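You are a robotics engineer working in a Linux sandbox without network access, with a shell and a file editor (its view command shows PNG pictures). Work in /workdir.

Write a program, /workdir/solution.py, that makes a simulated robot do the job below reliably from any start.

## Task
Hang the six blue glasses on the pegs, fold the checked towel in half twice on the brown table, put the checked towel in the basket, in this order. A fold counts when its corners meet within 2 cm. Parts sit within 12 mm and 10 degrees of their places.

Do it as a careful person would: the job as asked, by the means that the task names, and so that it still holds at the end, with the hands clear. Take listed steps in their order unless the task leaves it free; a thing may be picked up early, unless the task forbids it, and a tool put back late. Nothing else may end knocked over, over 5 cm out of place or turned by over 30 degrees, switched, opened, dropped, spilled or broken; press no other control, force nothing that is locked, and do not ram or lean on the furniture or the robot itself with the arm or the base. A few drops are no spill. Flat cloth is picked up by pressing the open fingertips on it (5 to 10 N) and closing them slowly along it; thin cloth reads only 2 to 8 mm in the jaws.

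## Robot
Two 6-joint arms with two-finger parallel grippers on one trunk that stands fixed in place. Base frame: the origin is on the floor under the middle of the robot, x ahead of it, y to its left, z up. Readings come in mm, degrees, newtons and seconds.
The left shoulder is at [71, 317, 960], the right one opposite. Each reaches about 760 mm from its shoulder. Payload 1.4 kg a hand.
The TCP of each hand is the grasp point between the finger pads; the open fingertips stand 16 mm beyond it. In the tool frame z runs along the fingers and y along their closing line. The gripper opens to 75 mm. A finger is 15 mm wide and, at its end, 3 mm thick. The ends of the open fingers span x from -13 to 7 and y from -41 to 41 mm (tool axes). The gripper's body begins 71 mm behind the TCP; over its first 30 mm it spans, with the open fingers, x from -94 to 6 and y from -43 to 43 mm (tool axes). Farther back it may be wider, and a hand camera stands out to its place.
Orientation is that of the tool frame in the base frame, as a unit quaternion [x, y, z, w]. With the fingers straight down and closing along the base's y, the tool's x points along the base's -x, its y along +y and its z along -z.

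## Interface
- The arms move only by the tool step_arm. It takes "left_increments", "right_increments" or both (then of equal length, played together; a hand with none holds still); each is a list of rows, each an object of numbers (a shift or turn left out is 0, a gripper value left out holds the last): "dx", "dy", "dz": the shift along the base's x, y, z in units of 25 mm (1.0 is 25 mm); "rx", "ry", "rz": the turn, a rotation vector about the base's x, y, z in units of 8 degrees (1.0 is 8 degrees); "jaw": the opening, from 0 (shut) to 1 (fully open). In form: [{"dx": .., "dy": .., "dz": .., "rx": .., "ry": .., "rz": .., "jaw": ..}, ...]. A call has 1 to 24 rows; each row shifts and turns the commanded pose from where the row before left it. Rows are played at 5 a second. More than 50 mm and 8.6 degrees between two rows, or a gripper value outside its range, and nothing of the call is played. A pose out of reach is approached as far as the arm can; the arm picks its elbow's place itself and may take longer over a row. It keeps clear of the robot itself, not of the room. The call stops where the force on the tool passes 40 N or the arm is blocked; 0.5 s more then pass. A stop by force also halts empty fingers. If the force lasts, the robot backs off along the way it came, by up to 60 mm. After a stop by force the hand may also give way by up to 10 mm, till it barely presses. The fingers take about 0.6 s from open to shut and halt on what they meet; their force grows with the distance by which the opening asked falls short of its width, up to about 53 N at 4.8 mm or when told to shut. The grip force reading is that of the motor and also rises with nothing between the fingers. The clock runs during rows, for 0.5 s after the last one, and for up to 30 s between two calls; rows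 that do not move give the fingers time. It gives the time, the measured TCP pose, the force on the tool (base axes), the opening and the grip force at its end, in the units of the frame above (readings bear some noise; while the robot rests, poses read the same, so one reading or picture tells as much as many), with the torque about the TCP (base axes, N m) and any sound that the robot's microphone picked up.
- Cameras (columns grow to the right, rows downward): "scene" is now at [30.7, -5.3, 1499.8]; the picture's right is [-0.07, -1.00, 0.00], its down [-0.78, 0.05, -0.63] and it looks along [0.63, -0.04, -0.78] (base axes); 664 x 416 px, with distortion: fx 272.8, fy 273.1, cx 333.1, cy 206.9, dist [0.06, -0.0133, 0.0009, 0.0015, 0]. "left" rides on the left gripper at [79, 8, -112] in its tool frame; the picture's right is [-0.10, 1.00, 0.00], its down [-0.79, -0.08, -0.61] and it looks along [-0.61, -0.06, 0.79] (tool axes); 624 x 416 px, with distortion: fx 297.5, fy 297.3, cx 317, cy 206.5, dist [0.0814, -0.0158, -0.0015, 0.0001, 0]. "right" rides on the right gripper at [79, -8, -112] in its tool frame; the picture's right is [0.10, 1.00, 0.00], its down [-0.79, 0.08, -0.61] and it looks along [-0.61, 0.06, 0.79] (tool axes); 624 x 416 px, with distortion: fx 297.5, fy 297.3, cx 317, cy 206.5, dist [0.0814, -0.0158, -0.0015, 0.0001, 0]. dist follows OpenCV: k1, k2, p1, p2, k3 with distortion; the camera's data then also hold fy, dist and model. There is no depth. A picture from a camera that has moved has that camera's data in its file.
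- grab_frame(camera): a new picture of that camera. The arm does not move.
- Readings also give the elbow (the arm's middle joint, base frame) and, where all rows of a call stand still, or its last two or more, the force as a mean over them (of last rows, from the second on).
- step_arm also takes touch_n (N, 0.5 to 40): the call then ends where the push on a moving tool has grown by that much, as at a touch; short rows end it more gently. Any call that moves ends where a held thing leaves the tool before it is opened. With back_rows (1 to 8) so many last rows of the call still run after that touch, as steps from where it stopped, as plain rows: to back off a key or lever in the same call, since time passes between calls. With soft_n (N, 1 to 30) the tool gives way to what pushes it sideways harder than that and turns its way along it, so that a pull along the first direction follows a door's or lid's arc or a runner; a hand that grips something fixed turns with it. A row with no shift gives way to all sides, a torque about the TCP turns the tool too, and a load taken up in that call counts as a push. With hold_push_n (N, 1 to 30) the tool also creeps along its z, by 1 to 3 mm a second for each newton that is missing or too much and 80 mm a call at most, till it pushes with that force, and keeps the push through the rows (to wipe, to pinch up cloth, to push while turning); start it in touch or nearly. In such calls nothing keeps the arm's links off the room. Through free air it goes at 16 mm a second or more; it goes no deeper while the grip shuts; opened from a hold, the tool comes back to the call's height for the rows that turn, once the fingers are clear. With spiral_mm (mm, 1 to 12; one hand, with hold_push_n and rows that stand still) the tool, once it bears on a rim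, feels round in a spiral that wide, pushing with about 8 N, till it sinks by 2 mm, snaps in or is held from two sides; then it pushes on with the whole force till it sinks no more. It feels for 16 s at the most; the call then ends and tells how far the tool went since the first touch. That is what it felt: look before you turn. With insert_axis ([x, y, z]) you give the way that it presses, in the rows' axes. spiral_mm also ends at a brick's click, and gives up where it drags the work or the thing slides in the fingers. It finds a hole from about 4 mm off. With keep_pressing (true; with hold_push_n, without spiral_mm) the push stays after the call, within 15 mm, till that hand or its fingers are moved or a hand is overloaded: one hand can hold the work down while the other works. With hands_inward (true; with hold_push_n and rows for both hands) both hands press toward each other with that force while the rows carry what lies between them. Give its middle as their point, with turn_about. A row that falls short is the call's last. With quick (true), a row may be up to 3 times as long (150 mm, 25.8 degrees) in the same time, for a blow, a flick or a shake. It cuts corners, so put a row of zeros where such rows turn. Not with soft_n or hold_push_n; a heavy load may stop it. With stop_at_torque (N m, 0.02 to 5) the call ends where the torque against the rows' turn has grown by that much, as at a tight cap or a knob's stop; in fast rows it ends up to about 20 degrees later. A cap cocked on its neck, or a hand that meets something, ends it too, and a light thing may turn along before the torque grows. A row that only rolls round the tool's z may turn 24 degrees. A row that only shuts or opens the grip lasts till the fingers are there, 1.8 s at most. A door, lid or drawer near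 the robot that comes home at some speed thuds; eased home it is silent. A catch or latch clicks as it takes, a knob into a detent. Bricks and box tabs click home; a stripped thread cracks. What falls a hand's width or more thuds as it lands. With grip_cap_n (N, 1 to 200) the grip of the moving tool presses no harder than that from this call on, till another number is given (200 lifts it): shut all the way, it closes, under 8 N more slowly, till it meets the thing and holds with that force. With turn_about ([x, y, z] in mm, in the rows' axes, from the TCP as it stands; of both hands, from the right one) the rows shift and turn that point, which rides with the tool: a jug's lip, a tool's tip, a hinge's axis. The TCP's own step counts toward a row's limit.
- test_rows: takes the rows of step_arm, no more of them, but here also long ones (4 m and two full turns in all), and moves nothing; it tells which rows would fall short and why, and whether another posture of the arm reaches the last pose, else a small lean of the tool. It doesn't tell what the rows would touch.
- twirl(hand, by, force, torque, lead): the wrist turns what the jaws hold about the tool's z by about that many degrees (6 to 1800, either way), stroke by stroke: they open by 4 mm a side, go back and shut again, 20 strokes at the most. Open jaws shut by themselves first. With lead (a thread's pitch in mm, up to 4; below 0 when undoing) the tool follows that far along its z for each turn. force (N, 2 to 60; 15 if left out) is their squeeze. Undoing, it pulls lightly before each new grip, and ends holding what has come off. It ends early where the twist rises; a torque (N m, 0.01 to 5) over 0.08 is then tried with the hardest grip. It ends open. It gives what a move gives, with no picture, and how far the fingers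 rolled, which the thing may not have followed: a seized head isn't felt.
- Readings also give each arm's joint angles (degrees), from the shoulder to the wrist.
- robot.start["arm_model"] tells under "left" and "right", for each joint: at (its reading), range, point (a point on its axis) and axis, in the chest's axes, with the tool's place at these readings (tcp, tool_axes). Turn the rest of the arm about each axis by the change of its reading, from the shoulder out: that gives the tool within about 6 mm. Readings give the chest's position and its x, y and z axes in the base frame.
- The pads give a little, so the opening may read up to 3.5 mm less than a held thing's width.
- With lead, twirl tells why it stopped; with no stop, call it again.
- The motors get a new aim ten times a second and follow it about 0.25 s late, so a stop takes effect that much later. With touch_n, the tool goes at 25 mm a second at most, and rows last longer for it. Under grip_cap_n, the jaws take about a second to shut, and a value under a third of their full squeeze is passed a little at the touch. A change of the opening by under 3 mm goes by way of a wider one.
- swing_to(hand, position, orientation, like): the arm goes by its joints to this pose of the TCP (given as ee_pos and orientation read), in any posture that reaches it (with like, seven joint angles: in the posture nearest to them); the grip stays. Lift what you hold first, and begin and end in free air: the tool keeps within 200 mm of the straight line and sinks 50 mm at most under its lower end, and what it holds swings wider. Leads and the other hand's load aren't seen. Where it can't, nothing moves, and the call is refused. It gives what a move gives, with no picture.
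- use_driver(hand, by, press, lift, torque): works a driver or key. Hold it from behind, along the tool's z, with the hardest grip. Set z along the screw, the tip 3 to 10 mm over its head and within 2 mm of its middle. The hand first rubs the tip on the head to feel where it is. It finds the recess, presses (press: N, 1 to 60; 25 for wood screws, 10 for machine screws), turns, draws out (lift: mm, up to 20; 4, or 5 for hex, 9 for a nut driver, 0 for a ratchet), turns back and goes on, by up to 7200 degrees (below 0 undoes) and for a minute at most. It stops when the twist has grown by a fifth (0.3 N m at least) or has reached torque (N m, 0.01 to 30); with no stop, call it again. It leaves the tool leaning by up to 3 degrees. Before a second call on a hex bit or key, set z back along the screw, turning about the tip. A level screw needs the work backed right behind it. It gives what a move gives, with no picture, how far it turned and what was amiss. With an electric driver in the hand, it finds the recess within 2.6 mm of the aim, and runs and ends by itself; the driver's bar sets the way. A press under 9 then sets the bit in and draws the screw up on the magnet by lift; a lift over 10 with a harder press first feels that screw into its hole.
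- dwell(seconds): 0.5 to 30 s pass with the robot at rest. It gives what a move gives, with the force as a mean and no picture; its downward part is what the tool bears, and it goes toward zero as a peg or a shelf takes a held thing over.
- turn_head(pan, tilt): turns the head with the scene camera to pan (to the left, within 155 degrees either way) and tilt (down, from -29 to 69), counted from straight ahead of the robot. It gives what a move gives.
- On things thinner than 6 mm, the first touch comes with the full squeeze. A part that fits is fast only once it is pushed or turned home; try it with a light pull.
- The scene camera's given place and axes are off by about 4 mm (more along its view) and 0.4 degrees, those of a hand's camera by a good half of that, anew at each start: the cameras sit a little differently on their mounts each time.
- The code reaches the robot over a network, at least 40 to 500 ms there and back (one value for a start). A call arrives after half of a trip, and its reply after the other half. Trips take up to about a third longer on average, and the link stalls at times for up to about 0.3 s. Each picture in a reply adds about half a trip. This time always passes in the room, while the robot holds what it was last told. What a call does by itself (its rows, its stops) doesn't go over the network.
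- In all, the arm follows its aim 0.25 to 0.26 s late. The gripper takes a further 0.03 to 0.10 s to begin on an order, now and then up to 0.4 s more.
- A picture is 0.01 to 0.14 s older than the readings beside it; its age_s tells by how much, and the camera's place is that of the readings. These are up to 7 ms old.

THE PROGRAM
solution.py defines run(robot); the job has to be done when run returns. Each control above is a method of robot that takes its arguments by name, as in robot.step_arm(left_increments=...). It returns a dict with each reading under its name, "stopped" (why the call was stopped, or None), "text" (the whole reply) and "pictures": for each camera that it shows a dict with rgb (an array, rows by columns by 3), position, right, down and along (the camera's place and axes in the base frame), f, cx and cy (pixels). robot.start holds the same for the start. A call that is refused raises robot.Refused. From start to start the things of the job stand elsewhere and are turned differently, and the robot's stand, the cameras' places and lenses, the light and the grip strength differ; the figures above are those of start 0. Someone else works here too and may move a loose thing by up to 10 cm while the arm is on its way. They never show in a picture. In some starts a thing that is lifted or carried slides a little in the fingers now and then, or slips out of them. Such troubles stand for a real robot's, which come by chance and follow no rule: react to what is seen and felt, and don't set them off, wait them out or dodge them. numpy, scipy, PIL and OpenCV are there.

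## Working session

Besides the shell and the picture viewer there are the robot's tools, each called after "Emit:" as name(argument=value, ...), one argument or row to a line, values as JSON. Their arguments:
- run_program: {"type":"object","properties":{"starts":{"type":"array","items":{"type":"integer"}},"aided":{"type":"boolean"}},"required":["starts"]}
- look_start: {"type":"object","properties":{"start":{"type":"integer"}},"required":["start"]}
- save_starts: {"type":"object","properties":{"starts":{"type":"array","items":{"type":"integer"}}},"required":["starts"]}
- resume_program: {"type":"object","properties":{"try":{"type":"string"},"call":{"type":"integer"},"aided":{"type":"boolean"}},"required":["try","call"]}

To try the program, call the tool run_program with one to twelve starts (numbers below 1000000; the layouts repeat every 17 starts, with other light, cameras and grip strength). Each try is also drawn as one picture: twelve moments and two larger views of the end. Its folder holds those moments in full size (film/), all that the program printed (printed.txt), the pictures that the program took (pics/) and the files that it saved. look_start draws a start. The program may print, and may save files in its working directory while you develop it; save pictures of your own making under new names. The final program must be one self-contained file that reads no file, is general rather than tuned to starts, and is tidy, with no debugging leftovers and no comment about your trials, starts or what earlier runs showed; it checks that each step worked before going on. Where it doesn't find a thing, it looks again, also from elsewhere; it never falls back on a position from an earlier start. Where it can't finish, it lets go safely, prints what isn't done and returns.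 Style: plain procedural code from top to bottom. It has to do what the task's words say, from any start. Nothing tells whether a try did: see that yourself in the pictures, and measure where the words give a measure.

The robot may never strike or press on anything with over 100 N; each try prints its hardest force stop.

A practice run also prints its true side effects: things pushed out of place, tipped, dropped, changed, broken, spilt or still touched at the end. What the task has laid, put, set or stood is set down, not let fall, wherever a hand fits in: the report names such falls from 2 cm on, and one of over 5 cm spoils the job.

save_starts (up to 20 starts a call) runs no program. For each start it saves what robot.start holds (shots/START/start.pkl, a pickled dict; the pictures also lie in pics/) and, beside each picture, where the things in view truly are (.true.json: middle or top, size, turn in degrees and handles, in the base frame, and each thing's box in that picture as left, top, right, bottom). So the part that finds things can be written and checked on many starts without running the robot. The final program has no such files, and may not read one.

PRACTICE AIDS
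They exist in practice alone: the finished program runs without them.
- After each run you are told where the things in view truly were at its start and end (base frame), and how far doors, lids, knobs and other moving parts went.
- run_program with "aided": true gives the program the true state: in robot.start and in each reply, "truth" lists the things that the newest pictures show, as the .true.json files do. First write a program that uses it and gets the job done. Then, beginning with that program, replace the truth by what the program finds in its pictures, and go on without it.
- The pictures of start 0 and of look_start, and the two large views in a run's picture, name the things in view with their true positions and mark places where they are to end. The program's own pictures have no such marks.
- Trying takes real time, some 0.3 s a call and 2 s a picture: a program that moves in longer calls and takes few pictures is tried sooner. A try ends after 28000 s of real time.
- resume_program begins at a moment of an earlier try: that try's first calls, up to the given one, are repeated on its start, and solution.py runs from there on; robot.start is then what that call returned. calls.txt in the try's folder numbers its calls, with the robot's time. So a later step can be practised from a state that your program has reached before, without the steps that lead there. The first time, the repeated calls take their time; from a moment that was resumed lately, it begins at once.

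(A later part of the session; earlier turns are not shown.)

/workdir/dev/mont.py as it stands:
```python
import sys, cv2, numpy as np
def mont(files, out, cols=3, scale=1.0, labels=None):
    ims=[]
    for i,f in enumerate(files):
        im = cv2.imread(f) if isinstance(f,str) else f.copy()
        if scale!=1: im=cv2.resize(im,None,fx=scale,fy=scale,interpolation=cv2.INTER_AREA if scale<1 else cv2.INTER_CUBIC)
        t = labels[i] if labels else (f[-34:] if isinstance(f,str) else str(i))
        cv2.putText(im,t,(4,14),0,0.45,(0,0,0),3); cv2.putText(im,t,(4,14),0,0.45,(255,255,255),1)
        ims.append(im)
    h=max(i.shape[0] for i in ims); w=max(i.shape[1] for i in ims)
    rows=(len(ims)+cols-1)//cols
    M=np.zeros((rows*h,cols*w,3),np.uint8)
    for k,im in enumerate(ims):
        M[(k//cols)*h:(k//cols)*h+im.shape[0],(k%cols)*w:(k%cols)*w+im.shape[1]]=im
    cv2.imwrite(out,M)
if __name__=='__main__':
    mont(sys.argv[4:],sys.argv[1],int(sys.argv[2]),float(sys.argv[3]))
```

Emit:
run_program(
  starts=[3],
  aided=true,
)

```text
start 3: the program ran to its end; ended at 23 s after 17 calls; force stops 0; side effects: none; picture: runs/003_start3/film.png
truly, at the start (base frame, mm): blue glass middle [490.0, 521.0, 801.0], turned -86.0 degrees; blue glass middle [496.0, 434.0, 801.0], turned -86.0 degrees; blue glass middle [502.0, 346.0, 801.0], turned -86.0 degrees; blue glass middle [400.0, 515.0, 801.0], turned -86.0 degrees; blue glass middle [406.0, 427.0, 801.0], turned -86.0 degrees; blue glass middle [412.0, 340.0, 801.0], turned -86.0 degrees; checked towel middle [521.0, 118.0, 774.0], its own corners [[510.0, 139.0, 751.0], [525.0, 23.0, 763.0], [530.0, 114.0, 813.0], [509.0, 256.0, 751.0]], 21% lying open; brown table top [695.0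, -144.0, 750.0], turned -90.0 degrees; towel basket top [538.0, -289.0, 754.0], turned -66.0 degrees; draining tray middle [451.0, 430.0, 755.0], turned -86.0 degrees; basket middle [538.0, -289.0, 775.0], turned -66.0 degrees
truly, at the end (base frame, mm): blue glass middle [490.0, 521.0, 801.0], turned -86.0 degrees; blue glass middle [496.0, 434.0, 801.0], turned -86.0 degrees; blue glass middle [502.0, 346.0, 801.0], turned -86.0 degrees; blue glass middle [400.0, 515.0, 801.0], turned -86.0 degrees; blue glass middle [406.0, 427.0, 801.0], turned -86.0 degrees; blue glass middle [412.0, 340.0, 801.0], turned -86.0 degrees; checked towel middle [521.0, 118.0, 774.0], its own corners [[510.0, 139.0, 751.0], [525.0, 23.0, 763.0], [530.0, 114.0, 813.0], [509.0, 256.0, 751.0]], 21% lying open; brown table top [695.0, -144.0, 750.0], turned -90.0 degrees; towel basket top [538.0, -289.0, 754.0], turned -66.0 degrees; draining tray middle [451.0, 430.0, 755.0], turned -86.0 degrees; glass stand middle [650.0, 460.0, 787.0], turned -90.0 degrees; basket middle [538.0, -289.0, 775.0], turned -66.0 degrees
el', 'centre': [521.0, 118.0, 774.0], 'corners': [[592.0, 180.0, 760.0], [509.0, 256.0, 751.0], [468.0, 64.0, 783.0], [525.0, 23.0, 763.0]], 'top_z': 824.0, 'own_corners': [[510.0, 139.0, 751.0], [525.0, 23.0, 763.0], [530.0, 114.0, 813.0], [509.0, 256.0, 751.0]], 'lies_open': 0.21}, {'name': 'brown table', 'top': [695.0, -144.0, 750.0], 'size': [1643.0, 741.0], 'yaw': -90.0}, {'name': 'towel basket', 'top': [538.0, -289.0, 754.0], 'size': [252.0, 272.0], 'yaw': -66.0}, {'name': 'draining tray', 'centre': [451.0, 430.0, 755.0], 'size': [260.0, 180.0, 10.0], 'yaw': -86.0, 'tilt': 0, 'foot_top_z': [750.0, 760.0]}, {'name': 'glass stand', 'centre': [650.0, 460.0, 787.0],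 'size': [220.0, 145.0, 74.0], 'yaw': -90.0, 'tilt': 0, 'foot_top_z': [750.0, 824.0]}, {'name': 'basket', 'centre': [538.0, -289.0, 775.0], 'size': [260.0, 280.0, 50.0], 'yaw': -66.0, 'tilt': 0, 'foot_top_z': [750.0, 800.0]}], 'pictures': {}}
== dwell 29.0 None []
clock: 21.4
left_ee_pos: [428.7, 457.0, 981.5]
left_orientation: [-0.003, 1.0, 0.012, 0.026]
left_contact_force: [-1.4, 0.2, -0.7]
left_mean force: [-2.15, -0.34, -0.96]
left_moment: [0.01, -0.11, -0.05]
left_width: 75.0
left_finger_force: 0.0
left_joint angles: [-20.7, 37.8, 0.0, 53.4, 85.6, 90.3, -20.4]
left_elbow: [230.1, 363.9, 1169.2]
right_ee_pos: [335.4, -59.0, 1003.3]
right_orientation: [-0.011, 1.0, 0.01, 0.006]
right_contact_force: [-1.3, -2.1, -1.8]
right_mean force: [-2.82, -2.45, -1.87]
right_moment: [-0.01, -0.06, 0.03]
right_width: 75.0
right_finger_force: 0.1
right_joint angles: [36.9, 29.3, 0.0, 62.1, 87.4, 89.5, 35.6]
right_elbow: [179.0, -210.1, 1189.9]
chest position: [-0.1, -0.0, 959.9]
chest axes: [[1.0, 0.0, 0.0], [0.0, 1.0, 0.0], [0.0, 0.0, 1.0]]
head pan, tilt: [11.2, 50.5]
== head 31.3 None []
clock: 22.8
left_ee_pos: [428.8, 456.9, 981.4]
left_orientation: [-0.003, 1.0, 0.012, 0.026]
left_contact_force: [-1.4, -0.7, -0.9]
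left_moment: [0.01, -0.1, -0.03]
left_width: 75.0
left_finger_force: 0.0
left_joint angles: [-20.7, 37.8, 0.0, 53.4, 85.6, 90.3, -20.4]
left_elbow: [230.1, 363.9, 1169.2]
right_ee_pos: [335.5, -58.9, 1003.4]
right_orientation: [-0.011, 1.0, 0.01, 0.006]
right_contact_force: [-2.6, -2.6, -2.2]
right_moment: [0.04, 0.02, 0.01]
right_width: 75.0
right_finger_force: 0.1
right_joint angles: [36.9, 29.3, 0.0, 62.1, 87.4, 89.5, 35.6]
right_elbow: [179.0, -210.1, 1189.9]
chest position: [-0.1, -0.0, 959.9]
chest axes: [[1.0, 0.0, 0.0], [0.0, 1.0, 0.0], [0.0, 0.0, 1.0]]
head pan, tilt: [0.1, 59.9]
```

```bash
cd /workdir; ls -R runs/003_start3; cat runs/003_start3/calls.txt; grep -v -E "chest|head pan|elbow|moment|finger_force|width" runs/003_start3/printed.txt | cut -c1-400
```

```text
runs/003_start3:
calls.txt
film
film.png
pics
printed.txt
solution.py

runs/003_start3/film:
00_0s.png
01_0s.png
02_2s.png
03_2s.png
04_7s.png
05_7s.png
06_13s.png
07_13s.png
08_21s.png
09_21s.png
10_23s.png
11_23s.png

runs/003_start3/pics:
000_left.json
000_left.png
000_right.json
000_right.png
000_scene.json
000_scene.png
002_scene.json
002_scene.png
011_right.json
011_right.png
014_left.json
014_left.png
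016_left.json
016_left.png
1 2.1 s step_arm
2 2.4 s grab_frame
3 3.5 s step_arm
4 4.5 s step_arm
5 5.5 s step_arm
6 6.5 s step_arm
7 7.5 s step_arm
8 8.4 s step_arm
9 10.4 s step_arm
10 10.7 s grab_frame
11 13.4 s step_arm
12 13.7 s grab_frame
13 14.9 s step_arm
14 15.2 s grab_frame
15 15.6 s test_rows
16 21.4 s dwell
17 22.8 s turn_head
['Refused', 'start']
[{'name': 'blue glass', 'centre': [490.0, 521.0, 801.0], 'size': [60.0, 58.0, 95.0], 'yaw': -86.0, 'tilt': 180, 'foot_top_z': [754.0, 849.0]}, {'name': 'blue glass', 'centre': [496.0, 434.0, 801.0], 'size': [60.0, 58.0, 95.0], 'yaw': -86.0, 'tilt': 180, 'foot_top_z': [754.0, 849.0]}, {'name': 'blue glass', 'centre': [502.0, 346.0, 801.0], 'size': [60.0, 58.0, 95.0], 'yaw': -86.0, 'tilt': 180, 'foo
== r away 2.3 None []
clock: 2.1
left_ee_pos: [179.9, 532.0, 982.6]
left_orientation: [-0.004, 1.0, 0.008, 0.0]
left_contact_force: [-0.2, -0.3, -1.0]
left_joint angles: [-54.5, 2.0, 0.0, 102.0, 75.3, 90.5, -54.0]
right_ee_pos: [300.5, -192.0, 1031.4]
right_orientation: [0.003, 1.0, 0.004, 0.004]
right_contact_force: [2.2, 1.1, 1.9]
right_joint angles: [20.6, 7.6, 0.0, 84.7, 87.2, 89.7, 21.0]
right hand out of reach, approached as far as the arm can: row 7 (row 7: joint 4 at its end (1 is at the shoulder); short by 10.0 mm and 0.0 degrees)
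right joints allow a turn about the tool's z of: [100.0, -140.0]
== scene 3.9 None ['scene']
taken
dict_keys(['stopped', 'text', 'taken', 'truth', 'pictures'])
[{'name': 'blue glass', 'centre': [490.0, 521.0, 801.0], 'size': [60.0, 58.0, 95.0], 'yaw': -86.0, 'tilt': 180, 'foot_top_z': [754.0, 849.0]}, {'name': 'blue glass', 'centre': [496.0, 434.0, 801.0], 'size': [60.0, 58.0, 95.0], 'yaw': -86.0, 'tilt': 180, 'foot_top_z': [754.0, 849.0]}, {'name': 'blue glass', 'centre': [502.0, 346.0, 801.0], 'size': [60.0, 58.0, 95.0], 'yaw': -86.0, 'tilt': 180, 'foo
== zero 5.1 None []
clock: 3.5
left_ee_pos: [179.9, 532.0, 982.6]
left_orientation: [-0.004, 1.0, 0.008, 0.0]
left_contact_force: [-0.1, -0.9, 0.4]
left_mean force: [0.0, -0.03, -0.09]
left_joint angles: [-54.5, 2.0, 0.0, 102.0, 75.3, 90.5, -54.0]
right_ee_pos: [300.0, -193.3, 1031.3]
right_orientation: [-0.004, 1.0, 0.003, 0.003]
right_contact_force: [2.4, 2.1, 1.6]
right_mean force: [2.29, 1.19, 1.41]
right_joint angles: [20.5, 7.5, 0.0, 84.8, 87.3, 89.7, 20.1]
right joints allow a turn about the tool's z of: [100.0, -140.0]
== zero 6.1 None []
clock: 4.5
left_ee_pos: [179.9, 532.0, 982.6]
left_orientation: [-0.004, 1.0, 0.008, 0.0]
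left_contact_force: [0.3, -0.3, 0.1]
left_mean force: [-0.32, -0.22, -0.27]
left_joint angles: [-54.5, 2.0, 0.0, 102.0, 75.3, 90.5, -54.0]
right_ee_pos: [299.9, -193.3, 1031.3]
right_orientation: [-0.004, 1.0, 0.003, 0.003]
right_contact_force: [2.3, 1.7, 1.0]
right_mean force: [2.12, 1.15, 1.34]
right_joint angles: [20.5, 7.5, 0.0, 84.8, 87.3, 89.7, 20.1]
right joints allow a turn about the tool's z of: [100.0, -140.0]
== 10 7.1 None []
clock: 5.5
left_ee_pos: [179.9, 532.0, 982.6]
left_orientation: [-0.004, 1.0, 0.008, 0.0]
left_contact_force: [0.4, -0.1, 0.4]
left_joint angles: [-54.5, 2.0, 0.0, 102.0, 75.3, 90.5, -54.0]
right_ee_pos: [301.7, -196.9, 1031.2]
right_orientation: [-0.004, 1.0, 0.003, 0.003]
right_contact_force: [-2.9, -0.6, -1.8]
right_joint angles: [19.7, 7.6, 0.0, 84.7, 87.2, 89.7, 19.3]
right joints allow a turn about the tool's z of: [100.0, -140.0]
== -10 8.3 None []
clock: 6.5
left_ee_pos: [179.9, 532.0, 982.6]
left_orientation: [-0.004, 1.0, 0.008, 0.0]
left_contact_force: [0.0, -0.4, 0.1]
left_joint angles: [-54.5, 2.0, 0.0, 102.0, 75.3, 90.5, -54.0]
right_ee_pos: [300.3, -196.6, 1030.9]
right_orientation: [-0.008, 1.0, 0.003, 0.002]
right_contact_force: [2.5, 0.6, 1.4]
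right_joint angles: [19.9, 7.4, 0.0, 85.0, 87.2, 89.7, 19.1]
right joints allow a turn about the tool's z of: [100.0, -140.0]
== 2 9.4 None []
clock: 7.5
left_ee_pos: [179.9, 532.0, 982.6]
left_orientation: [-0.004, 1.0, 0.008, 0.0]
left_contact_force: [0.5, 0.7, 0.8]
left_joint angles: [-54.5, 2.0, 0.0, 102.0, 75.3, 90.5, -54.0]
right_ee_pos: [299.4, -196.5, 1031.4]
right_orientation: [-0.008, 1.0, 0.003, 0.003]
right_contact_force: [2.0, 0.6, 1.9]
right_joint angles: [20.0, 7.2, 0.0, 85.1, 87.2, 89.7, 19.1]
right joints allow a turn about the tool's z of: [100.0, -140.0]
== 2 10.9 None []
clock: 8.4
left_ee_pos: [179.9, 532.0, 982.6]
left_orientation: [-0.004, 1.0, 0.008, 0.0]
left_contact_force: [-0.9, 0.4, 0.9]
left_joint angles: [-54.5, 2.0, 0.0, 102.0, 75.3, 90.5, -54.0]
right_ee_pos: [299.6, -196.9, 1031.3]
right_orientation: [-0.007, 1.0, 0.003, 0.002]
right_contact_force: [-0.2, -0.5, 0.1]
right_joint angles: [19.9, 7.3, 0.0, 85.1, 87.3, 89.7, 19.1]
right joints allow a turn about the tool's z of: [100.0, -140.0]
== over towel 13.1 None []
clock: 10.4
left_ee_pos: [179.9, 532.1, 982.6]
left_orientation: [-0.004, 1.0, 0.008, 0.0]
left_contact_force: [0.0, -0.6, 0.3]
left_joint angles: [-54.5, 2.0, 0.0, 102.0, 75.3, 90.5, -54.0]
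right_ee_pos: [335.5, -59.7, 1002.7]
right_orientation: [-0.014, 1.0, 0.01, 0.005]
right_contact_force: [-2.8, -2.8, -1.1]
right_joint angles: [36.9, 29.3, 0.0, 62.3, 87.3, 89.5, 35.3]
right hand out of reach, approached as far as the arm can: row 6 (row 6: joint 4 at its end (1 is at the shoulder); short by 31.0 mm and 0.0 degrees)
right joints allow a turn about the tool's z of: [80.0, -10.0]
== right 14.4 None ['right']
taken
[{'name': 'blue glass', 'centre': [490.0, 521.0, 801.0], 'size': [60.0, 58.0, 95.0], 'yaw': -86.0, 'tilt': 180, 'foot_top_z': [754.0, 849.0]}, {'name': 'blue glass', 'centre': [496.0, 434.0, 801.0], 'size': [60.0, 58.0, 95.0], 'yaw': -86.0, 'tilt': 180, 'foot_top_z': [754.0, 849.0]}, {'name': 'blue glass', 'centre': [502.0, 346.0, 801.0], 'size': [60.0, 58.0, 95.0], 'yaw': -86.0, 'tilt': 180, 'foo
== over glasses 17.4 None []
clock: 13.4
left_ee_pos: [419.5, 456.1, 984.0]
left_orientation: [0.003, 1.0, 0.01, 0.019]
left_contact_force: [-3.7, -1.8, -2.8]
left_joint angles: [-21.0, 36.1, 0.0, 55.7, 85.7, 90.3, -21.4]
left hand out of reach, approached as far as the arm can: row 9 (row 9: joint 4 at its end (1 is at the shoulder); short by 9.0 mm and 0.0 degrees)
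right_ee_pos: [335.3, -59.5, 1003.0]
right_orientation: [-0.011, 1.0, 0.01, 0.005]
right_contact_force: [-2.8, -1.9, -2.3]
right_joint angles: [36.9, 29.3, 0.0, 62.2, 87.4, 89.5, 35.6]
left joints allow a turn about the tool's z of: [100.0, -140.0]
== left 19.4 None ['left']
taken
== over pegs 20.9 None []
clock: 14.9
left_ee_pos: [428.2, 457.6, 981.6]
left_orientation: [-0.004, 1.0, 0.012, 0.025]
left_contact_force: [-3.5, -1.0, -1.9]
left_joint angles: [-20.9, 37.8, 0.0, 53.4, 85.6, 90.3, -20.4]
left hand out of reach, approached as far as the arm can: row 1 (row 1: joint 4 at its end (1 is at the shoulder); short by 18.0 mm and 0.0 degrees)
right_ee_pos: [335.4, -59.4, 1003.1]
right_orientation: [-0.011, 1.0, 0.01, 0.005]
right_contact_force: [-3.0, -1.9, -2.9]
right_joint angles: [36.9, 29.3, 0.0, 62.2, 87.4, 89.5, 35.6]
left joints allow a turn about the tool's z of: [100.0, -140.0]
== left 22.4 None ['left']
taken
== test 23.1 None []
left hand would fall short: row 1, 2, 3, 4, 5, 6, 7 (row 1: joint 4 at its end (1 is at the shoulder); short by 26.0 mm and 0.0 degrees; no clear posture reaches the last pose from here)
{'stopped': None, 'text': 'left hand would fall short: row 1, 2, 3, 4, 5, 6, 7 (row 1: joint 4 at its end (1 is at the shoulder); short by 26.0 mm and 0.0 degrees; no clear posture reaches the last pose from here)', 'left hand would fall short': 'row 1, 2, 3, 4, 5, 6, 7 (row 1: joint 4 at its end (1 is at the shoulder); short by 26.0 mm and 0.0 degrees; no clear posture reaches the last pose from 
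== dwell 29.0 None []
clock: 21.4
left_ee_pos: [428.7, 457.0, 981.5]
left_orientation: [-0.003, 1.0, 0.012, 0.026]
left_contact_force: [-1.4, 0.2, -0.7]
left_mean force: [-2.15, -0.34, -0.96]
left_joint angles: [-20.7, 37.8, 0.0, 53.4, 85.6, 90.3, -20.4]
right_ee_pos: [335.4, -59.0, 1003.3]
right_orientation: [-0.011, 1.0, 0.01, 0.006]
right_contact_force: [-1.3, -2.1, -1.8]
right_mean force: [-2.82, -2.45, -1.87]
right_joint angles: [36.9, 29.3, 0.0, 62.1, 87.4, 89.5, 35.6]
== head 31.3 None []
clock: 22.8
left_ee_pos: [428.8, 456.9, 981.4]
left_orientation: [-0.003, 1.0, 0.012, 0.026]
left_contact_force: [-1.4, -0.7, -0.9]
left_joint angles: [-20.7, 37.8, 0.0, 53.4, 85.6, 90.3, -20.4]
right_ee_pos: [335.5, -58.9, 1003.4]
right_orientation: [-0.011, 1.0, 0.01, 0.006]
right_contact_force: [-2.6, -2.6, -2.2]
right_joint angles: [36.9, 29.3, 0.0, 62.1, 87.4, 89.5, 35.6]
```

View /workdir/runs/003_start3/film.png

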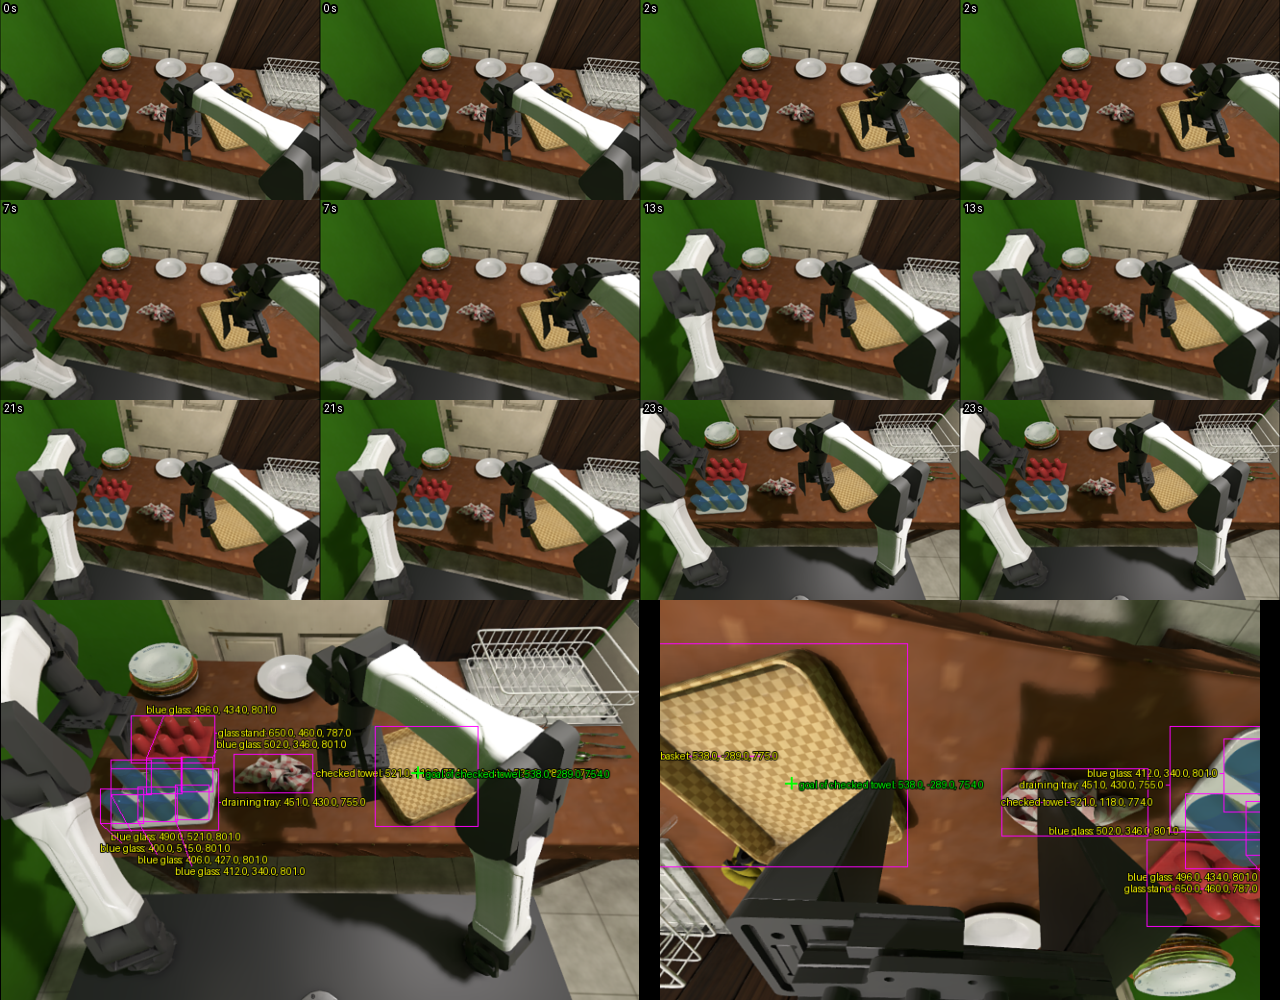

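```bash
cd /workdir; python3 dev/mont.py dev/m1.png 2 1.5 runs/003_start3/pics/{002_scene,011_right,014_left,016_left}.png
python3 - <<'E'
import pickle, numpy as np
from scipy.spatial.transform import Rotation as Rot
np.set_printoptions(precision=2,suppress=True,linewidth=160)
for st in (3,0,9):
  s=pickle.load(open(f'/workdir/shots/{st}/start.pkl','rb'))
  for h in ('left','right'):
    m=s['arm_model'][h]
    P=np.array(m['point']);A=np.array(m['axis']);q0=np.array(m['at'])
    tcp=np.array(m['tcp']);T=np.array(m['tool_axes']).T
    # go to zero
    P=P.copy();A=A.copy()
    for i in range(7):
        if i==2: continue
        R=Rot.from_rotvec(A[i]/np.linalg.norm(A[i])*np.radians((90 if i==5 else 0)-q0[i])).as_matrix()
        for j in range(i+1,7):
            P[j]=P[i]+R@(P[j]-P[i]);A[j]=R@A[j]
        tcp=P[i]+R@(tcp-P[i]);T=R@T
    print(st,h,'\n',np.c_[P,A],tcp,'\n',T)
for st in range(17):
  s=pickle.load(open(f'/workdir/shots/{st}/start.pkl','rb'))
  print(st,s['left_ee_pos'],s['right_ee_pos'],s['head pan, tilt'],s['pictures']['scene']['f'],s['pictures']['left']['f'],s['pictures']['scene']['rgb'].shape, s['chest position'])
E
```

```text
3 left 
 [[ 60.   300.   -40.9    0.     0.    -1.  ]
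 [ 80.01 300.02   0.    -0.     1.     0.  ]
 [ 80.01 300.02   0.     0.     0.     0.  ]
 [ 79.99 300.   263.96  -0.     1.     0.  ]
 [ 19.96 299.93 509.    -0.     1.     0.  ]
 [-19.49 299.97 583.01  -1.    -0.    -0.  ]
 [ 19.98 299.95 618.31   0.    -0.    -1.  ]] [ 64.04 300.   749.24] 
 [[ 1. -0. -0.]
 [ 0.  1.  0.]
 [ 0. -0.  1.]]
3 right 
 [[  60.   -300.    -40.9     0.      0.      1.  ]
 [  80.04 -299.97    0.      0.      1.      0.  ]
 [  80.04 -299.97    0.      0.      0.      0.  ]
 [  79.98 -300.03  264.01    0.      1.      0.  ]
 [  19.99 -299.99  508.99    0.      1.     -0.  ]
 [ -19.54 -300.06  583.      1.     -0.     -0.  ]
 [  20.   -299.97  618.29   -0.      0.      1.  ]] [  63.94 -299.99  749.28] 
 [[ 1.  0. -0.]
 [-0.  1.  0.]
 [ 0.  0.  1.]]
0 left 
 [[ 60.   300.   -40.9    0.     0.    -1.  ]
 [ 80.   299.93   0.     0.     1.     0.  ]
 [ 80.   299.93   0.     0.     0.     0.  ]
 [ 80.   299.99 264.01   0.     1.    -0.  ]
 [ 19.94 299.94 508.99   0.     1.    -0.  ]
 [-19.65 299.98 583.08  -1.     0.    -0.  ]
 [ 19.95 299.96 618.29   0.     0.    -1.  ]] [ 63.96 299.98 749.32] 
 [[ 1.  0. -0.]
 [-0.  1. -0.]
 [ 0. -0.  1.]]
0 right 
 [[  60.   -300.    -40.9     0.      0.      1.  ]
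 [  80.05 -299.97    0.      0.      1.      0.  ]
 [  80.05 -299.97    0.      0.      0.      0.  ]
 [  80.02 -299.94  264.      0.      1.      0.  ]
 [  20.08 -299.95  508.97    0.      1.     -0.  ]
 [ -19.49 -300.03  582.95    1.     -0.      0.  ]
 [  20.05 -299.98  618.17   -0.     -0.      1.  ]] [  64.02 -300.03  749.18] 
 [[ 1. -0. -0.]
 [ 0.  1. -0.]
 [ 0.  0.  1.]]
9 left 
 [[ 60.   300.   -40.9    0.     0.    -1.  ]
 [ 80.04 299.98   0.    -0.     1.     0.  ]
 [ 80.04 299.98   0.     0.     0.     0.  ]
 [ 79.99 299.95 264.01  -0.     1.    -0.  ]
 [ 19.96 300.02 508.96  -0.     1.    -0.  ]
 [-19.56 300.05 583.    -1.    -0.    -0.  ]
 [ 19.9  299.98 618.26   0.    -0.    -1.  ]] [ 63.92 299.95 749.26] 
 [[ 1.  0. -0.]
 [-0.  1.  0.]
 [ 0.  0.  1.]]
9 right 
 [[  60.   -300.    -40.9     0.      0.      1.  ]
 [  80.   -299.97   -0.     -0.      1.      0.  ]
 [  80.   -299.97   -0.      0.      0.      0.  ]
 [  79.99 -300.02  264.     -0.      1.     -0.  ]
 [  20.02 -299.97  508.99   -0.      1.      0.  ]
 [ -19.52 -300.01  582.94    1.      0.     -0.  ]
 [  20.02 -299.99  618.29    0.      0.      1.  ]] [  64.   -300.    749.23] 
 [[ 1. -0.  0.]
 [ 0.  1.  0.]
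 [-0. -0.  1.]]
0 [171.9, 531.0, 1024.1] [270.4, -12.2, 985.2] [-3.9, 51.0] 272.8 297.5 (416, 664, 3) [-0.0, -0.1, 959.8]
1 [156.9, 534.1, 1002.4] [270.5, 12.7, 984.8] [7.3, 48.1] 247.1 297.5 (416, 664, 3) [0.0, 0.0, 959.9]
2 [281.9, 279.3, 983.1] [268.4, -42.6, 984.7] [2.4, 58.3] 321.5 297.5 (416, 664, 3) [-0.1, -0.1, 960.0]
3 [179.8, 532.1, 982.6] [269.9, -16.8, 985.3] [11.2, 50.5] 307.5 297.5 (416, 664, 3) [-0.1, -0.0, 959.9]
4 [229.3, 497.2, 1024.2] [267.4, -48.5, 984.8] [4.1, 47.3] 245.6 297.5 (416, 664, 3) [0.1, -0.0, 960.1]
5 [174.6, 528.5, 981.3] [272.0, -3.1, 984.7] [12.0, 56.2] 315.6 297.5 (416, 664, 3) [0.1, -0.1, 960.1]
6 [215.4, 512.9, 1003.2] [269.6, -27.1, 985.0] [2.5, 55.2] 248.1 297.5 (416, 664, 3) [-0.0, -0.0, 960.0]
7 [210.3, 508.5, 982.2] [269.5, -36.9, 985.5] [4.3, 53.4] 302.8 297.5 (416, 664, 3) [-0.0, 0.0, 960.0]
8 [160.0, 544.4, 982.7] [269.1, 24.3, 986.3] [3.7, 53.0] 278.7 297.5 (416, 664, 3) [0.2, -0.3, 960.0]
9 [312.9, 371.7, 1018.6] [309.9, -301.4, 1015.1] [12.2, 62.9] 319.8 297.5 (416, 664, 3) [0.1, 0.1, 960.2]
10 [211.9, 513.2, 980.3] [271.0, -25.7, 985.5] [6.1, 56.0] 320.0 297.5 (416, 664, 3) [-0.1, -0.1, 960.1]
11 [157.7, 539.6, 1022.2] [269.6, 25.2, 985.6] [11.8, 62.7] 273.1 297.5 (416, 664, 3) [-0.0, -0.2, 960.0]
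12 [318.3, 306.1, 983.3] [270.6, -12.2, 985.7] [7.2, 61.3] 317.8 297.5 (416, 664, 3) [-0.1, -0.0, 960.1]
13 [228.6, 498.0, 1005.5] [267.0, -54.0, 1005.5] [-1.5, 48.3] 320.0 297.5 (416, 664, 3) [0.3, 0.0, 960.0]
14 [289.9, 268.1, 1017.3] [268.3, -45.3, 984.9] [3.1, 60.5] 314.2 297.5 (416, 664, 3) [0.1, 0.0, 959.9]
15 [189.5, 520.5, 980.1] [268.5, -25.2, 985.3] [5.1, 56.4] 328.5 297.5 (416, 664, 3) [-0.2, -0.0, 959.9]
16 [211.6, 510.4, 1024.3] [271.2, -9.3, 985.3] [2.7, 57.8] 279.8 297.5 (416, 664, 3) [-0.1, 0.1, 960.0]
```

View /workdir/dev/m1.png

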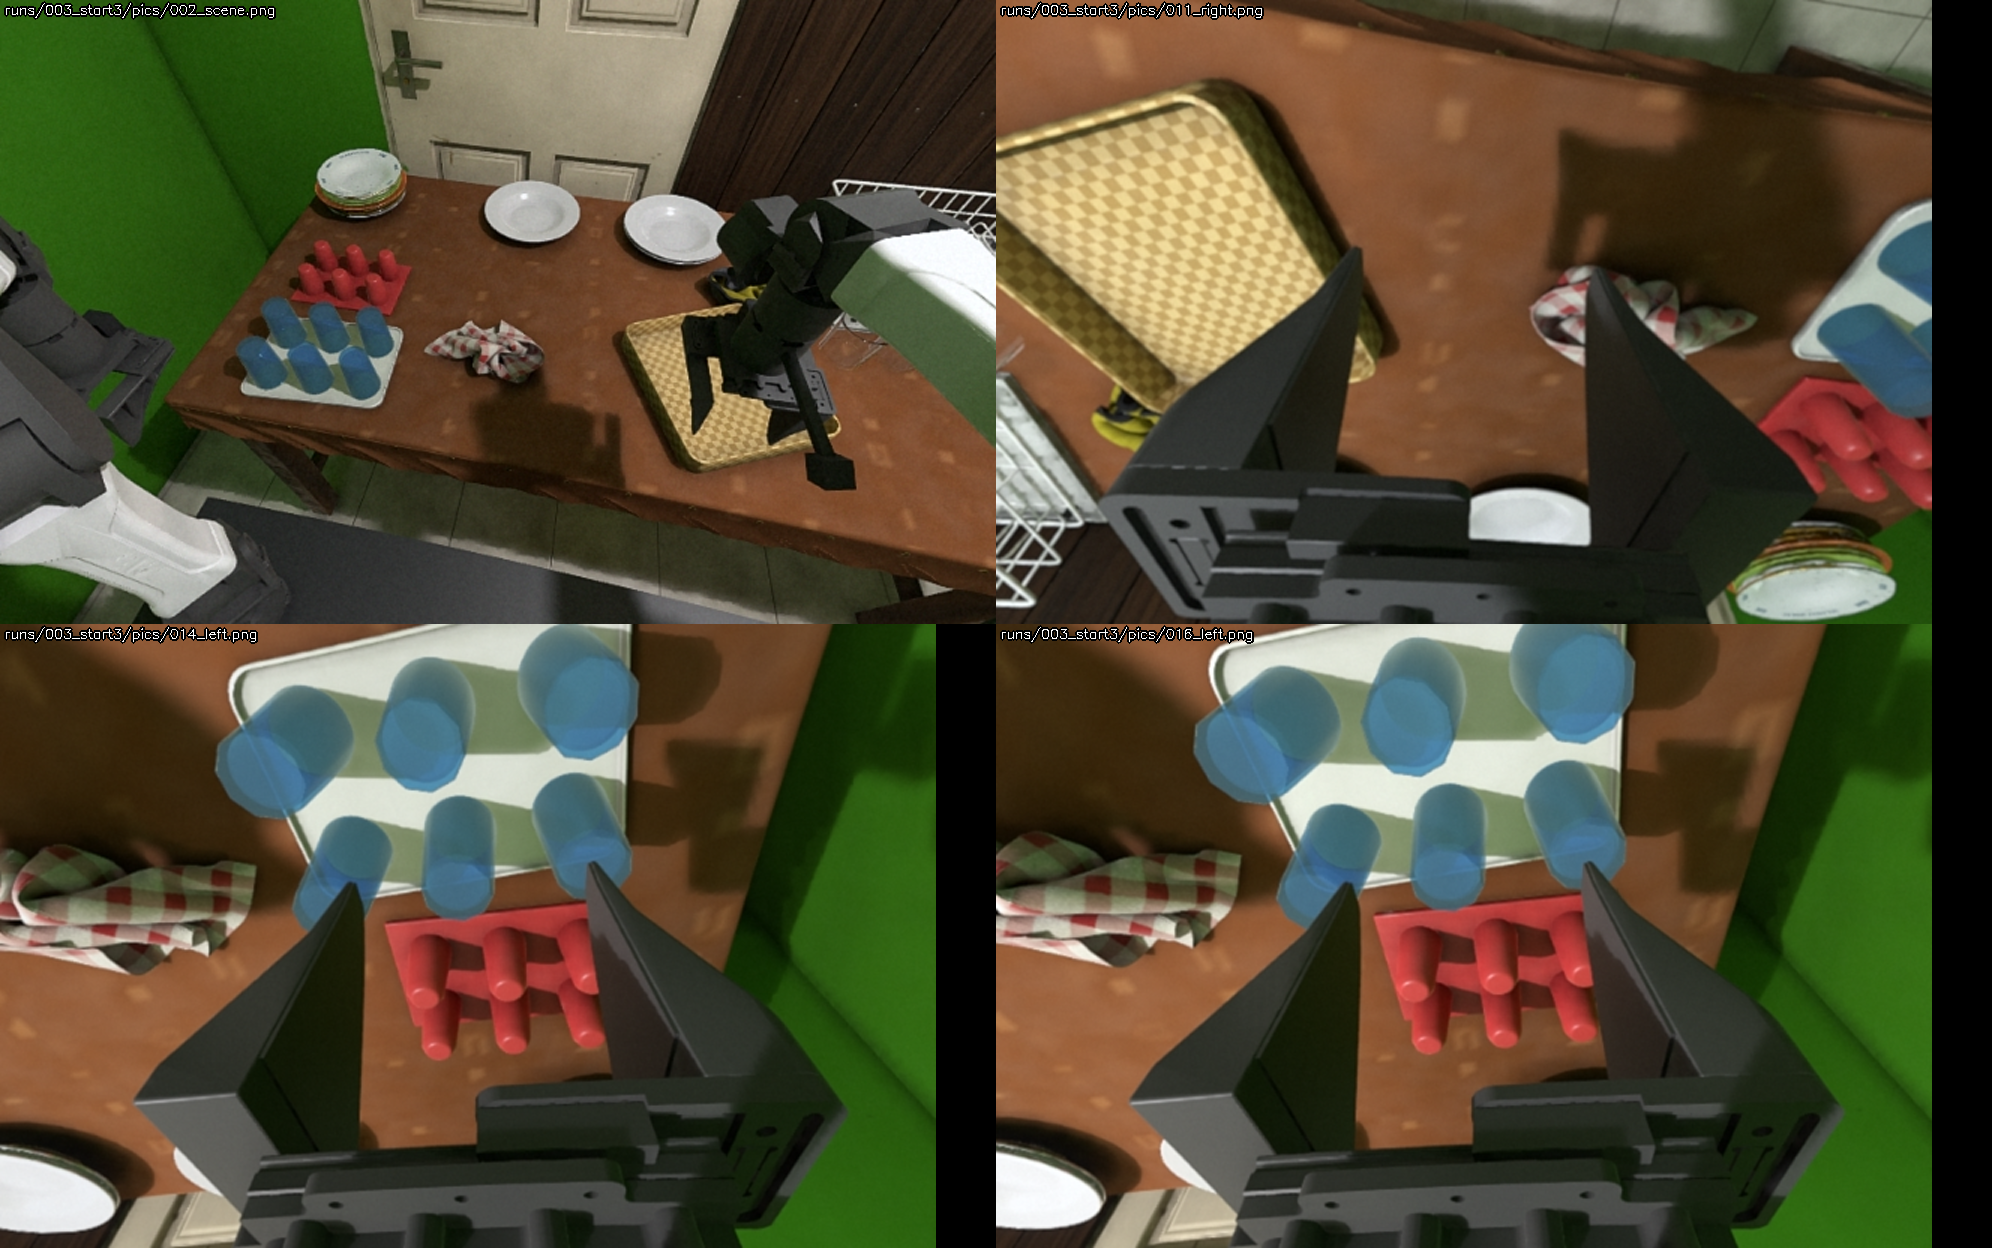

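```bash
cd /workdir; cat > dev/base.py <<'E'
import numpy as np, time, json, pickle, cv2
from scipy.spatial.transform import Rotation as Rot
np.set_printoptions(precision=1, suppress=True, linewidth=170)
HANDS=('left','right')
S=dict(cmd={},now=None,log=[],calls=0,t0=time.time(),jaw={'left':1.0,'right':1.0})
ARM={}
def rot(v): return Rot.from_rotvec(v).as_matrix()
def rvec(R): return Rot.from_matrix(R).as_rotvec()
def rodr(a,t):
    K=np.array([[0,-a[2],a[1]],[a[2],0,-a[0]],[-a[1],a[0],0]])
    return np.eye(3)+np.sin(t)*K+(1-np.cos(t))*K@K
def default_arms():
    for h,s in (('left',1),('right',-1)):
        y=300*s
        ARM[h]=dict(P=np.array([[60,y,919.1],[80,y,960],[80,y,1224],[20,y,1469],[-19.5,y,1543],[20,y,1578.3]]),
            A=np.array([[0,0,-s],[0,1,0],[0,1,0],[0,1,0],[-s,0,0],[0,0,-s]],float),q0=np.array([0,0,0,0,90,0.]),
            tcp=np.array([64,y,1709.3]),R=np.eye(3),lo=np.array([-148,-88,2,-88,2,-118.]),hi=np.array([173,118,175,88,178,118.]))
default_arms()
def chain(h,q):
    m=ARM[h]; R=np.eye(3); t=np.zeros(3); P=[];A=[]
    for p,a,d in zip(m['P'],m['A'],np.radians(q-m['q0'])):
        P.append(R@p+t);A.append(R@a)
        Ri=rodr(a,d); t=t+R@(p-Ri@p); R=R@Ri
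    return R@m['tcp']+t,R@m['R'],np.array(P),np.array(A)
def ik(h,p,R,q=None):
    m=ARM[h]
    if q is None:
        az=np.degrees(np.arctan2(p[1]-m['P'][0][1],p[0]-60))*m['A'][0][2]
        q=np.array([az,45,80,30,90,0.])
    q=np.array(q,float)
    for i in range(60):
        pp,RR,P,A=chain(h,q)
        e=np.r_[p-pp,200*rvec(R@RR.T)]
        if np.linalg.norm(e)<0.2: break
        J=np.c_[np.cross(A,pp-P),200*A].T
        d=np.degrees(np.linalg.solve(J.T@J+100*np.eye(6),J.T@e))
        q=np.clip(q+d*min(1,15/np.abs(d).max()),m['lo']+2,m['hi']-2)
    return q,np.linalg.norm(e)
def tool(az,tilt,roll=0):
    """fingers lean by tilt from straight down toward azimuth az, rolled about their own axis"""
    return rot([0,0,np.radians(az)])@rot([0,np.radians(180-tilt),0])@rot([0,0,np.radians(roll)])
def bearing(h,p): return np.degrees(np.arctan2(p[1]-ARM[h]['P'][0][1],p[0]-60))
def pose(h): return np.array(S['now'][h+'_ee_pos'],float), Rot.from_quat(S['now'][h+'_orientation']).as_matrix()
def joints(h): return np.delete(np.array(S['now'][h+'_joint angles'],float),2)
def begin(robot):
    S['robot']=robot; S['now']=robot.start; S['t0']=time.time()
    for h in HANDS: S['cmd'][h]=pose(h); S['jaw'][h]=min(1.0,robot.start[h+'_width']/75)
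def note(r,tag=''):
    S['calls']+=1
    if 'clock' in r: S['now']=r
    S['log'].append(dict(tag=tag,call=S['calls'],now={k:v for k,v in S['now'].items() if k not in('pictures','truth','arm_model')},truth=r.get('truth'),pics=r.get('pictures'),cmd=dict(S['cmd'])))
    return r
def dump():
    pickle.dump(S['log'],open('log.pkl','wb'))
def look(cam,tag=''):
    return note(S['robot'].grab_frame(camera=cam),tag)['pictures'][cam]
def truth(name):
    for e in S['log'][::-1]:
        for t in e['truth'] or []:
            if t['name']==name: return t
def rows_for(h,path,jaw=None):
    p0,R0=S['cmd'][h]; out=[]
    for p,R in path:
        d=(p-p0)/25; r=np.degrees(rvec(R@R0.T))/8
        row=dict(dx=d[0],dy=d[1],dz=d[2],rx=r[0],ry=r[1],rz=r[2])
        if jaw is not None: row['jaw']=jaw
        out.append({k:float(v) for k,v in row.items()}); p0,R0=p,R
    return out
def line(a,b,n):
    v=rvec(b[1]@a[1].T)
    return [(a[0]+(b[0]-a[0])*i/n,rot(v*i/n)@a[1]) for i in range(1,n+1)]
def play(paths,jaws={},tag='',**kw):
    n=max(len(p) for p in paths.values())
    for i in range(0,n,24):
        args={h+'_increments':rows_for(h,p[i:i+24],jaws.get(h)) for h,p in paths.items()}
        for h,p in paths.items(): S['cmd'][h]=p[i:i+24][-1]
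        r=note(S['robot'].step_arm(**args,**kw),tag)
        extra=[l for l in r['text'].split('\n') if 'reach' in l or 'sound' in l or 'heard' in l or 'stop' in l or 'touch' in l]
        print(f"[{S['calls']}] {tag} t={r['clock']} real={time.time()-S['t0']:.0f}",r['stopped'] or '',*extra)
        for h in paths:
            p,R=pose(h)
            print('    ',h,p,'off',p-S['cmd'][h][0],np.degrees(rvec(R@S['cmd'][h][1].T)),'F',r[h+'_contact_force'],'w',r[h+'_width'],r[h+'_finger_force'],'q',joints(h))
        if r['stopped']:
            for h in paths: S['cmd'][h]=pose(h)
            break
    return r
def move(goals,step=35,turn=7,jaws={},n=1,**kw):
    goals={h:(np.array(g[0],float),S['cmd'][h][1] if g[1] is None else g[1]) for h,g in goals.items()}
    for h,(p,R) in goals.items():
        n=max(n,int(np.ceil(np.linalg.norm(p-S['cmd'][h][0])/step)),int(np.ceil(np.degrees(np.linalg.norm(rvec(R@S['cmd'][h][1].T)))/turn)))
    return play({h:line(S['cmd'][h],g,n) for h,g in goals.items()},jaws,**kw)
def go(h,p,R=None,jaw=None,**kw): return move({h:(p,R)},jaws={h:jaw},**kw)
def by(h,d,**kw): return go(h,S['cmd'][h][0]+np.array(d,float),**kw)
def K_of(c): return np.array([[c['f'],0,c['cx']],[0,c['fy'],c['cy']],[0,0,1.]])
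def axes_of(c): return np.array([c['right'],c['down'],c['along']],float)
def project(c,P):
    X=(np.asarray(P,float)-c['position'])@axes_of(c).T
    x,y=X[...,0]/X[...,2],X[...,1]/X[...,2]; k1,k2,p1,p2,k3=c['dist']; r2=x*x+y*y; g=1+k1*r2+k2*r2*r2
    return np.stack([c['f']*(x*g+2*p1*x*y+p2*(r2+2*x*x))+c['cx'],c['fy']*(y*g+p1*(r2+2*y*y)+2*p2*x*y)+c['cy']],-1)
def rays(c,uv):
    n=cv2.undistortPoints(np.asarray(uv,float).reshape(-1,1,2),K_of(c),np.array(c['dist'],float))[:,0]
    return np.c_[n,np.ones(len(n))]@axes_of(c)
def on_plane(c,uv,z):
    d=rays(c,uv); return np.array(c['position'])+d*((z-c['position'][2])/d[:,2])[:,None]
E
cat > dev/reach.py <<'E'
from base import *
print('max/min radial reach by tilt and z')
for z in (755,830,930,1000,1100,1200,1300):
    out=[]
    for tilt in (0,15,30,45,60,75,90,110):
        ok=[]; q=None
        for r in range(150,800,15):
            qq,e=ik('left',np.array([60+r,300,z]),tool(0,tilt),q)
            if e<1: ok.append(r); q=qq
        out.append(f"{tilt}:{(min(ok),max(ok)) if ok else None}")
    print(z,*out)
E
cd dev; python3 reach.py
```

```text
max/min radial reach by tilt and z
755 0:(150, 480) 15:(150, 555) 30:(195, 615) 45:(255, 675) 60:(330, 720) 75:(480, 735) 90:(600, 750) 110:(675, 705)
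830 0:(150, 480) 15:(150, 540) 30:(150, 600) 45:(225, 660) 60:(300, 720) 75:(390, 750) 90:(555, 765) 110:(690, 735)
930 0:(150, 420) 15:(150, 510) 30:(150, 570) 45:(150, 645) 60:(180, 705) 75:(300, 750) 90:(420, 765) 110:(645, 765)
1000 0:(150, 330) 15:(150, 450) 30:(150, 540) 45:(150, 615) 60:(150, 675) 75:(210, 735) 90:(315, 765) 110:(600, 765)
1100 0:None 15:None 30:(150, 450) 45:(150, 540) 60:(150, 615) 75:(150, 690) 90:(195, 735) 110:(240, 765)
1200 0:None 15:None 30:None 45:(195, 420) 60:(150, 525) 75:(150, 615) 90:(150, 690) 110:(180, 735)
1300 0:None 15:None 30:None 45:None 60:(270, 330) 75:(150, 495) 90:(150, 600) 110:(150, 675)
```

```bash
cd /workdir; cat > dev/e1.py <<'E'
def run(robot):
    begin(robot)
    try:
        move({'left':([400,300,930],tool(0,20)),'right':([280,-330,1000],tool(20,20))},tag='ready')
        for i in range(4): by('left',[2,0,0],tag='+2x')
        by('left',[0,0,0],tag='0')
        for i in range(3): by('left',[0,0,-3],tag='-3z')
        note(robot.turn_head(pan=10,tilt=55))
        look('scene')
        c=np.array(truth('checked towel')['own_corners'][3]); print(c)
        g=c+[8,-18,0]
        R=tool(-10,20)
        go('left',[g[0]-20,g[1],830],R,jaw=0.6,tag='over'); look('left')
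        go('left',[g[0]-5,g[1],785],R,tag='low'); look('left')
        by('left',[0,0,-35],step=4,touch_n=5,tag='down'); look('left')
        play({'left':[S['cmd']['left']]*3},tag='press',hold_push_n=7)
        for j in (0.45,0.3,0.15,0): play({'left':[S['cmd']['left']]*2},{'left':j},tag='close')
        look('left')
        go('left',[500,200,900],tool(-10,30),step=20,tag='lift'); look('left'); look('scene')
        print(truth('checked towel'))
        go('left',[500,120,1220],tool(-20,70),step=25,tag='lift'); look('left'); look('scene')
        print(truth('checked towel'))
        note(robot.dwell(seconds=2)); look('scene')
        print(truth('checked towel'), time.time()-S['t0'])
    finally: dump()
E
cat dev/base.py dev/e1.py > solution.py
```

```text
(no output)
```

Emit:
run_program(
  starts=[3],
  aided=true,
)

```text
start 3: the program ran to its end; ended at 38 s after 31 calls; force stops 0; side effects: none; picture: runs/004_start3/film.png
truly, at the start (base frame, mm): blue glass middle [490.0, 521.0, 801.0], turned -86.0 degrees; blue glass middle [496.0, 434.0, 801.0], turned -86.0 degrees; blue glass middle [502.0, 346.0, 801.0], turned -86.0 degrees; blue glass middle [400.0, 515.0, 801.0], turned -86.0 degrees; blue glass middle [406.0, 427.0, 801.0], turned -86.0 degrees; blue glass middle [412.0, 340.0, 801.0], turned -86.0 degrees; checked towel middle [521.0, 118.0, 774.0], its own corners [[510.0, 139.0, 751.0], [525.0, 23.0, 763.0], [530.0, 114.0, 813.0], [509.0, 256.0, 751.0]], 21% lying open; brown table top [695.0, -144.0, 750.0], turned -90.0 degrees; towel basket top [538.0, -289.0, 754.0], turned -66.0 degrees; draining tray middle [451.0, 430.0, 755.0], turned -86.0 degrees; basket middle [538.0, -289.0, 775.0], turned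 -66.0 degrees
truly, at the end (base frame, mm): blue glass middle [490.0, 521.0, 801.0], turned -86.0 degrees; blue glass middle [496.0, 434.0, 801.0], turned -86.0 degrees; blue glass middle [502.0, 346.0, 801.0], turned -86.0 degrees; blue glass middle [400.0, 515.0, 801.0], turned -86.0 degrees; blue glass middle [406.0, 427.0, 801.0], turned -86.0 degrees; blue glass middle [412.0, 340.0, 801.0], turned -86.0 degrees; checked towel middle [522.0, 120.0, 773.0], its own corners [[510.0, 139.0, 751.0], [525.0, 23.0, 764.0], [536.0, 122.0, 805.0], [524.0, 266.0, 751.0]], 21% lying open; brown table top [695.0, -144.0, 750.0], turned -90.0 degrees; towel basket top [538.0, -289.0, 754.0], turned -66.0 degrees; basket middle [538.0, -289.0, 775.0], turned -66.0 degrees
opped in row 9 (left hand): the force on the tool changed by as much as was asked; the commanded pose now lies on the row's line, as far along as the tool got stopped in row 9 (left hand): the force on the tool changed by as much as was asked; the commanded pose now lies on the row's line, as far along as the tool got
     left [511.4 238.6 772.5] off [-0.6  0.6 22.5] [ 0.  -0.1  0.6] F [-0.7, 0.6, 3.1] w 45.0 0.1 q [ 7.7 43.8 93.  23.1 89.5 -1.6]
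[18] press t=20.8 real=40 
     left [511.1 238.5 772. ] off [-0.3 -0.1 -0.5] [0. 0. 0.] F [-4.3, 0.6, 2.6] w 45.0 0.0 q [ 7.8 43.8 93.  23.  89.5 -1.7]
[19] close t=22.2 real=45 
     left [512.  237.8 771.7] off [ 0.6 -0.8 -0.8] [-0.1 -0.1 -0. ] F [-4.5, -1.1, 2.8] w 34.1 0.2 q [ 7.8 43.9 92.9 22.9 89.3 -1.7]
[20] close t=23.6 real=49 
     left [512.3 237.3 771.6] off [ 0.9 -1.3 -0.9] [-0.2 -0.1 -0.3] F [-3.6, 0.3, 2.6] w 22.0 0.3 q [ 7.8 44.  92.9 22.9 89.2 -1.7]
[21] close t=24.9 real=53 
     left [512.6 236.6 771.5] off [ 1.2 -2.  -1. ] [-0.3 -0.2 -0.3] F [-3.5, -0.1, 2.8] w 11.2 0.9 q [ 7.8 44.  92.9 22.8 89.2 -1.7]
[22] close t=26.3 real=59 
     left [513.3 237.3 771.3] off [ 1.9 -1.3 -1.2] [-0.2 -0.1 -0.3] F [-4.4, 1.0, 2.3] w 0.0 37.5 q [ 7.8 44.2 92.6 23.  89.1 -1.8]
[24] lift t=28.9 real=67 
     left [510.9 197.5 886.1] off [ 10.9  -2.5 -13.9] [-0.3 -0.3 -0.9] F [2.7, -0.1, 0.7] w 0.0 37.9 q [12.9 27.  95.2 27.5 90.7  1.8]
{'name': 'checked towel', 'centre': [522.0, 120.0, 773.0], 'corners': [[594.0, 177.0, 760.0], [524.0, 266.0, 751.0], [468.0, 65.0, 784.0], [525.0, 23.0, 764.0]], 'top_z': 822.0, 'own_corners': [[510.0, 139.0, 751.0], [525.0, 23.0, 764.0], [536.0, 122.0, 805.0], [524.0, 266.0, 751.0]], 'lies_open': 0.21}
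[27] lift t=33.4 real=74 
     left [ 508.4  118.6 1199.2] off [  8.4  -1.4 -20.8] [ 0.1  0.9 -0.3] F [0.2, 0.2, -1.5] w 0.0 37.3 q [22.6  5.5 74.1 31.4 92.1  1.1]
{'name': 'checked towel', 'centre': [522.0, 120.0, 773.0], 'corners': [[594.0, 177.0, 760.0], [524.0, 266.0, 751.0], [468.0, 65.0, 784.0], [525.0, 23.0, 764.0]], 'top_z': 822.0, 'own_corners': [[510.0, 139.0, 751.0], [525.0, 23.0, 764.0], [536.0, 122.0, 805.0], [524.0, 266.0, 751.0]], 'lies_open': 0.21}
{'name': 'checked towel', 'centre': [522.0, 120.0, 773.0], 'corners': [[594.0, 177.0, 760.0], [524.0, 266.0, 751.0], [468.0, 65.0, 784.0], [525.0, 23.0, 764.0]], 'top_z': 822.0, 'own_corners': [[510.0, 139.0, 751.0], [525.0, 23.0, 764.0], [536.0, 122.0, 805.0], [524.0, 266.0, 751.0]], 'lies_open': 0.21} 80.0634331703186
```

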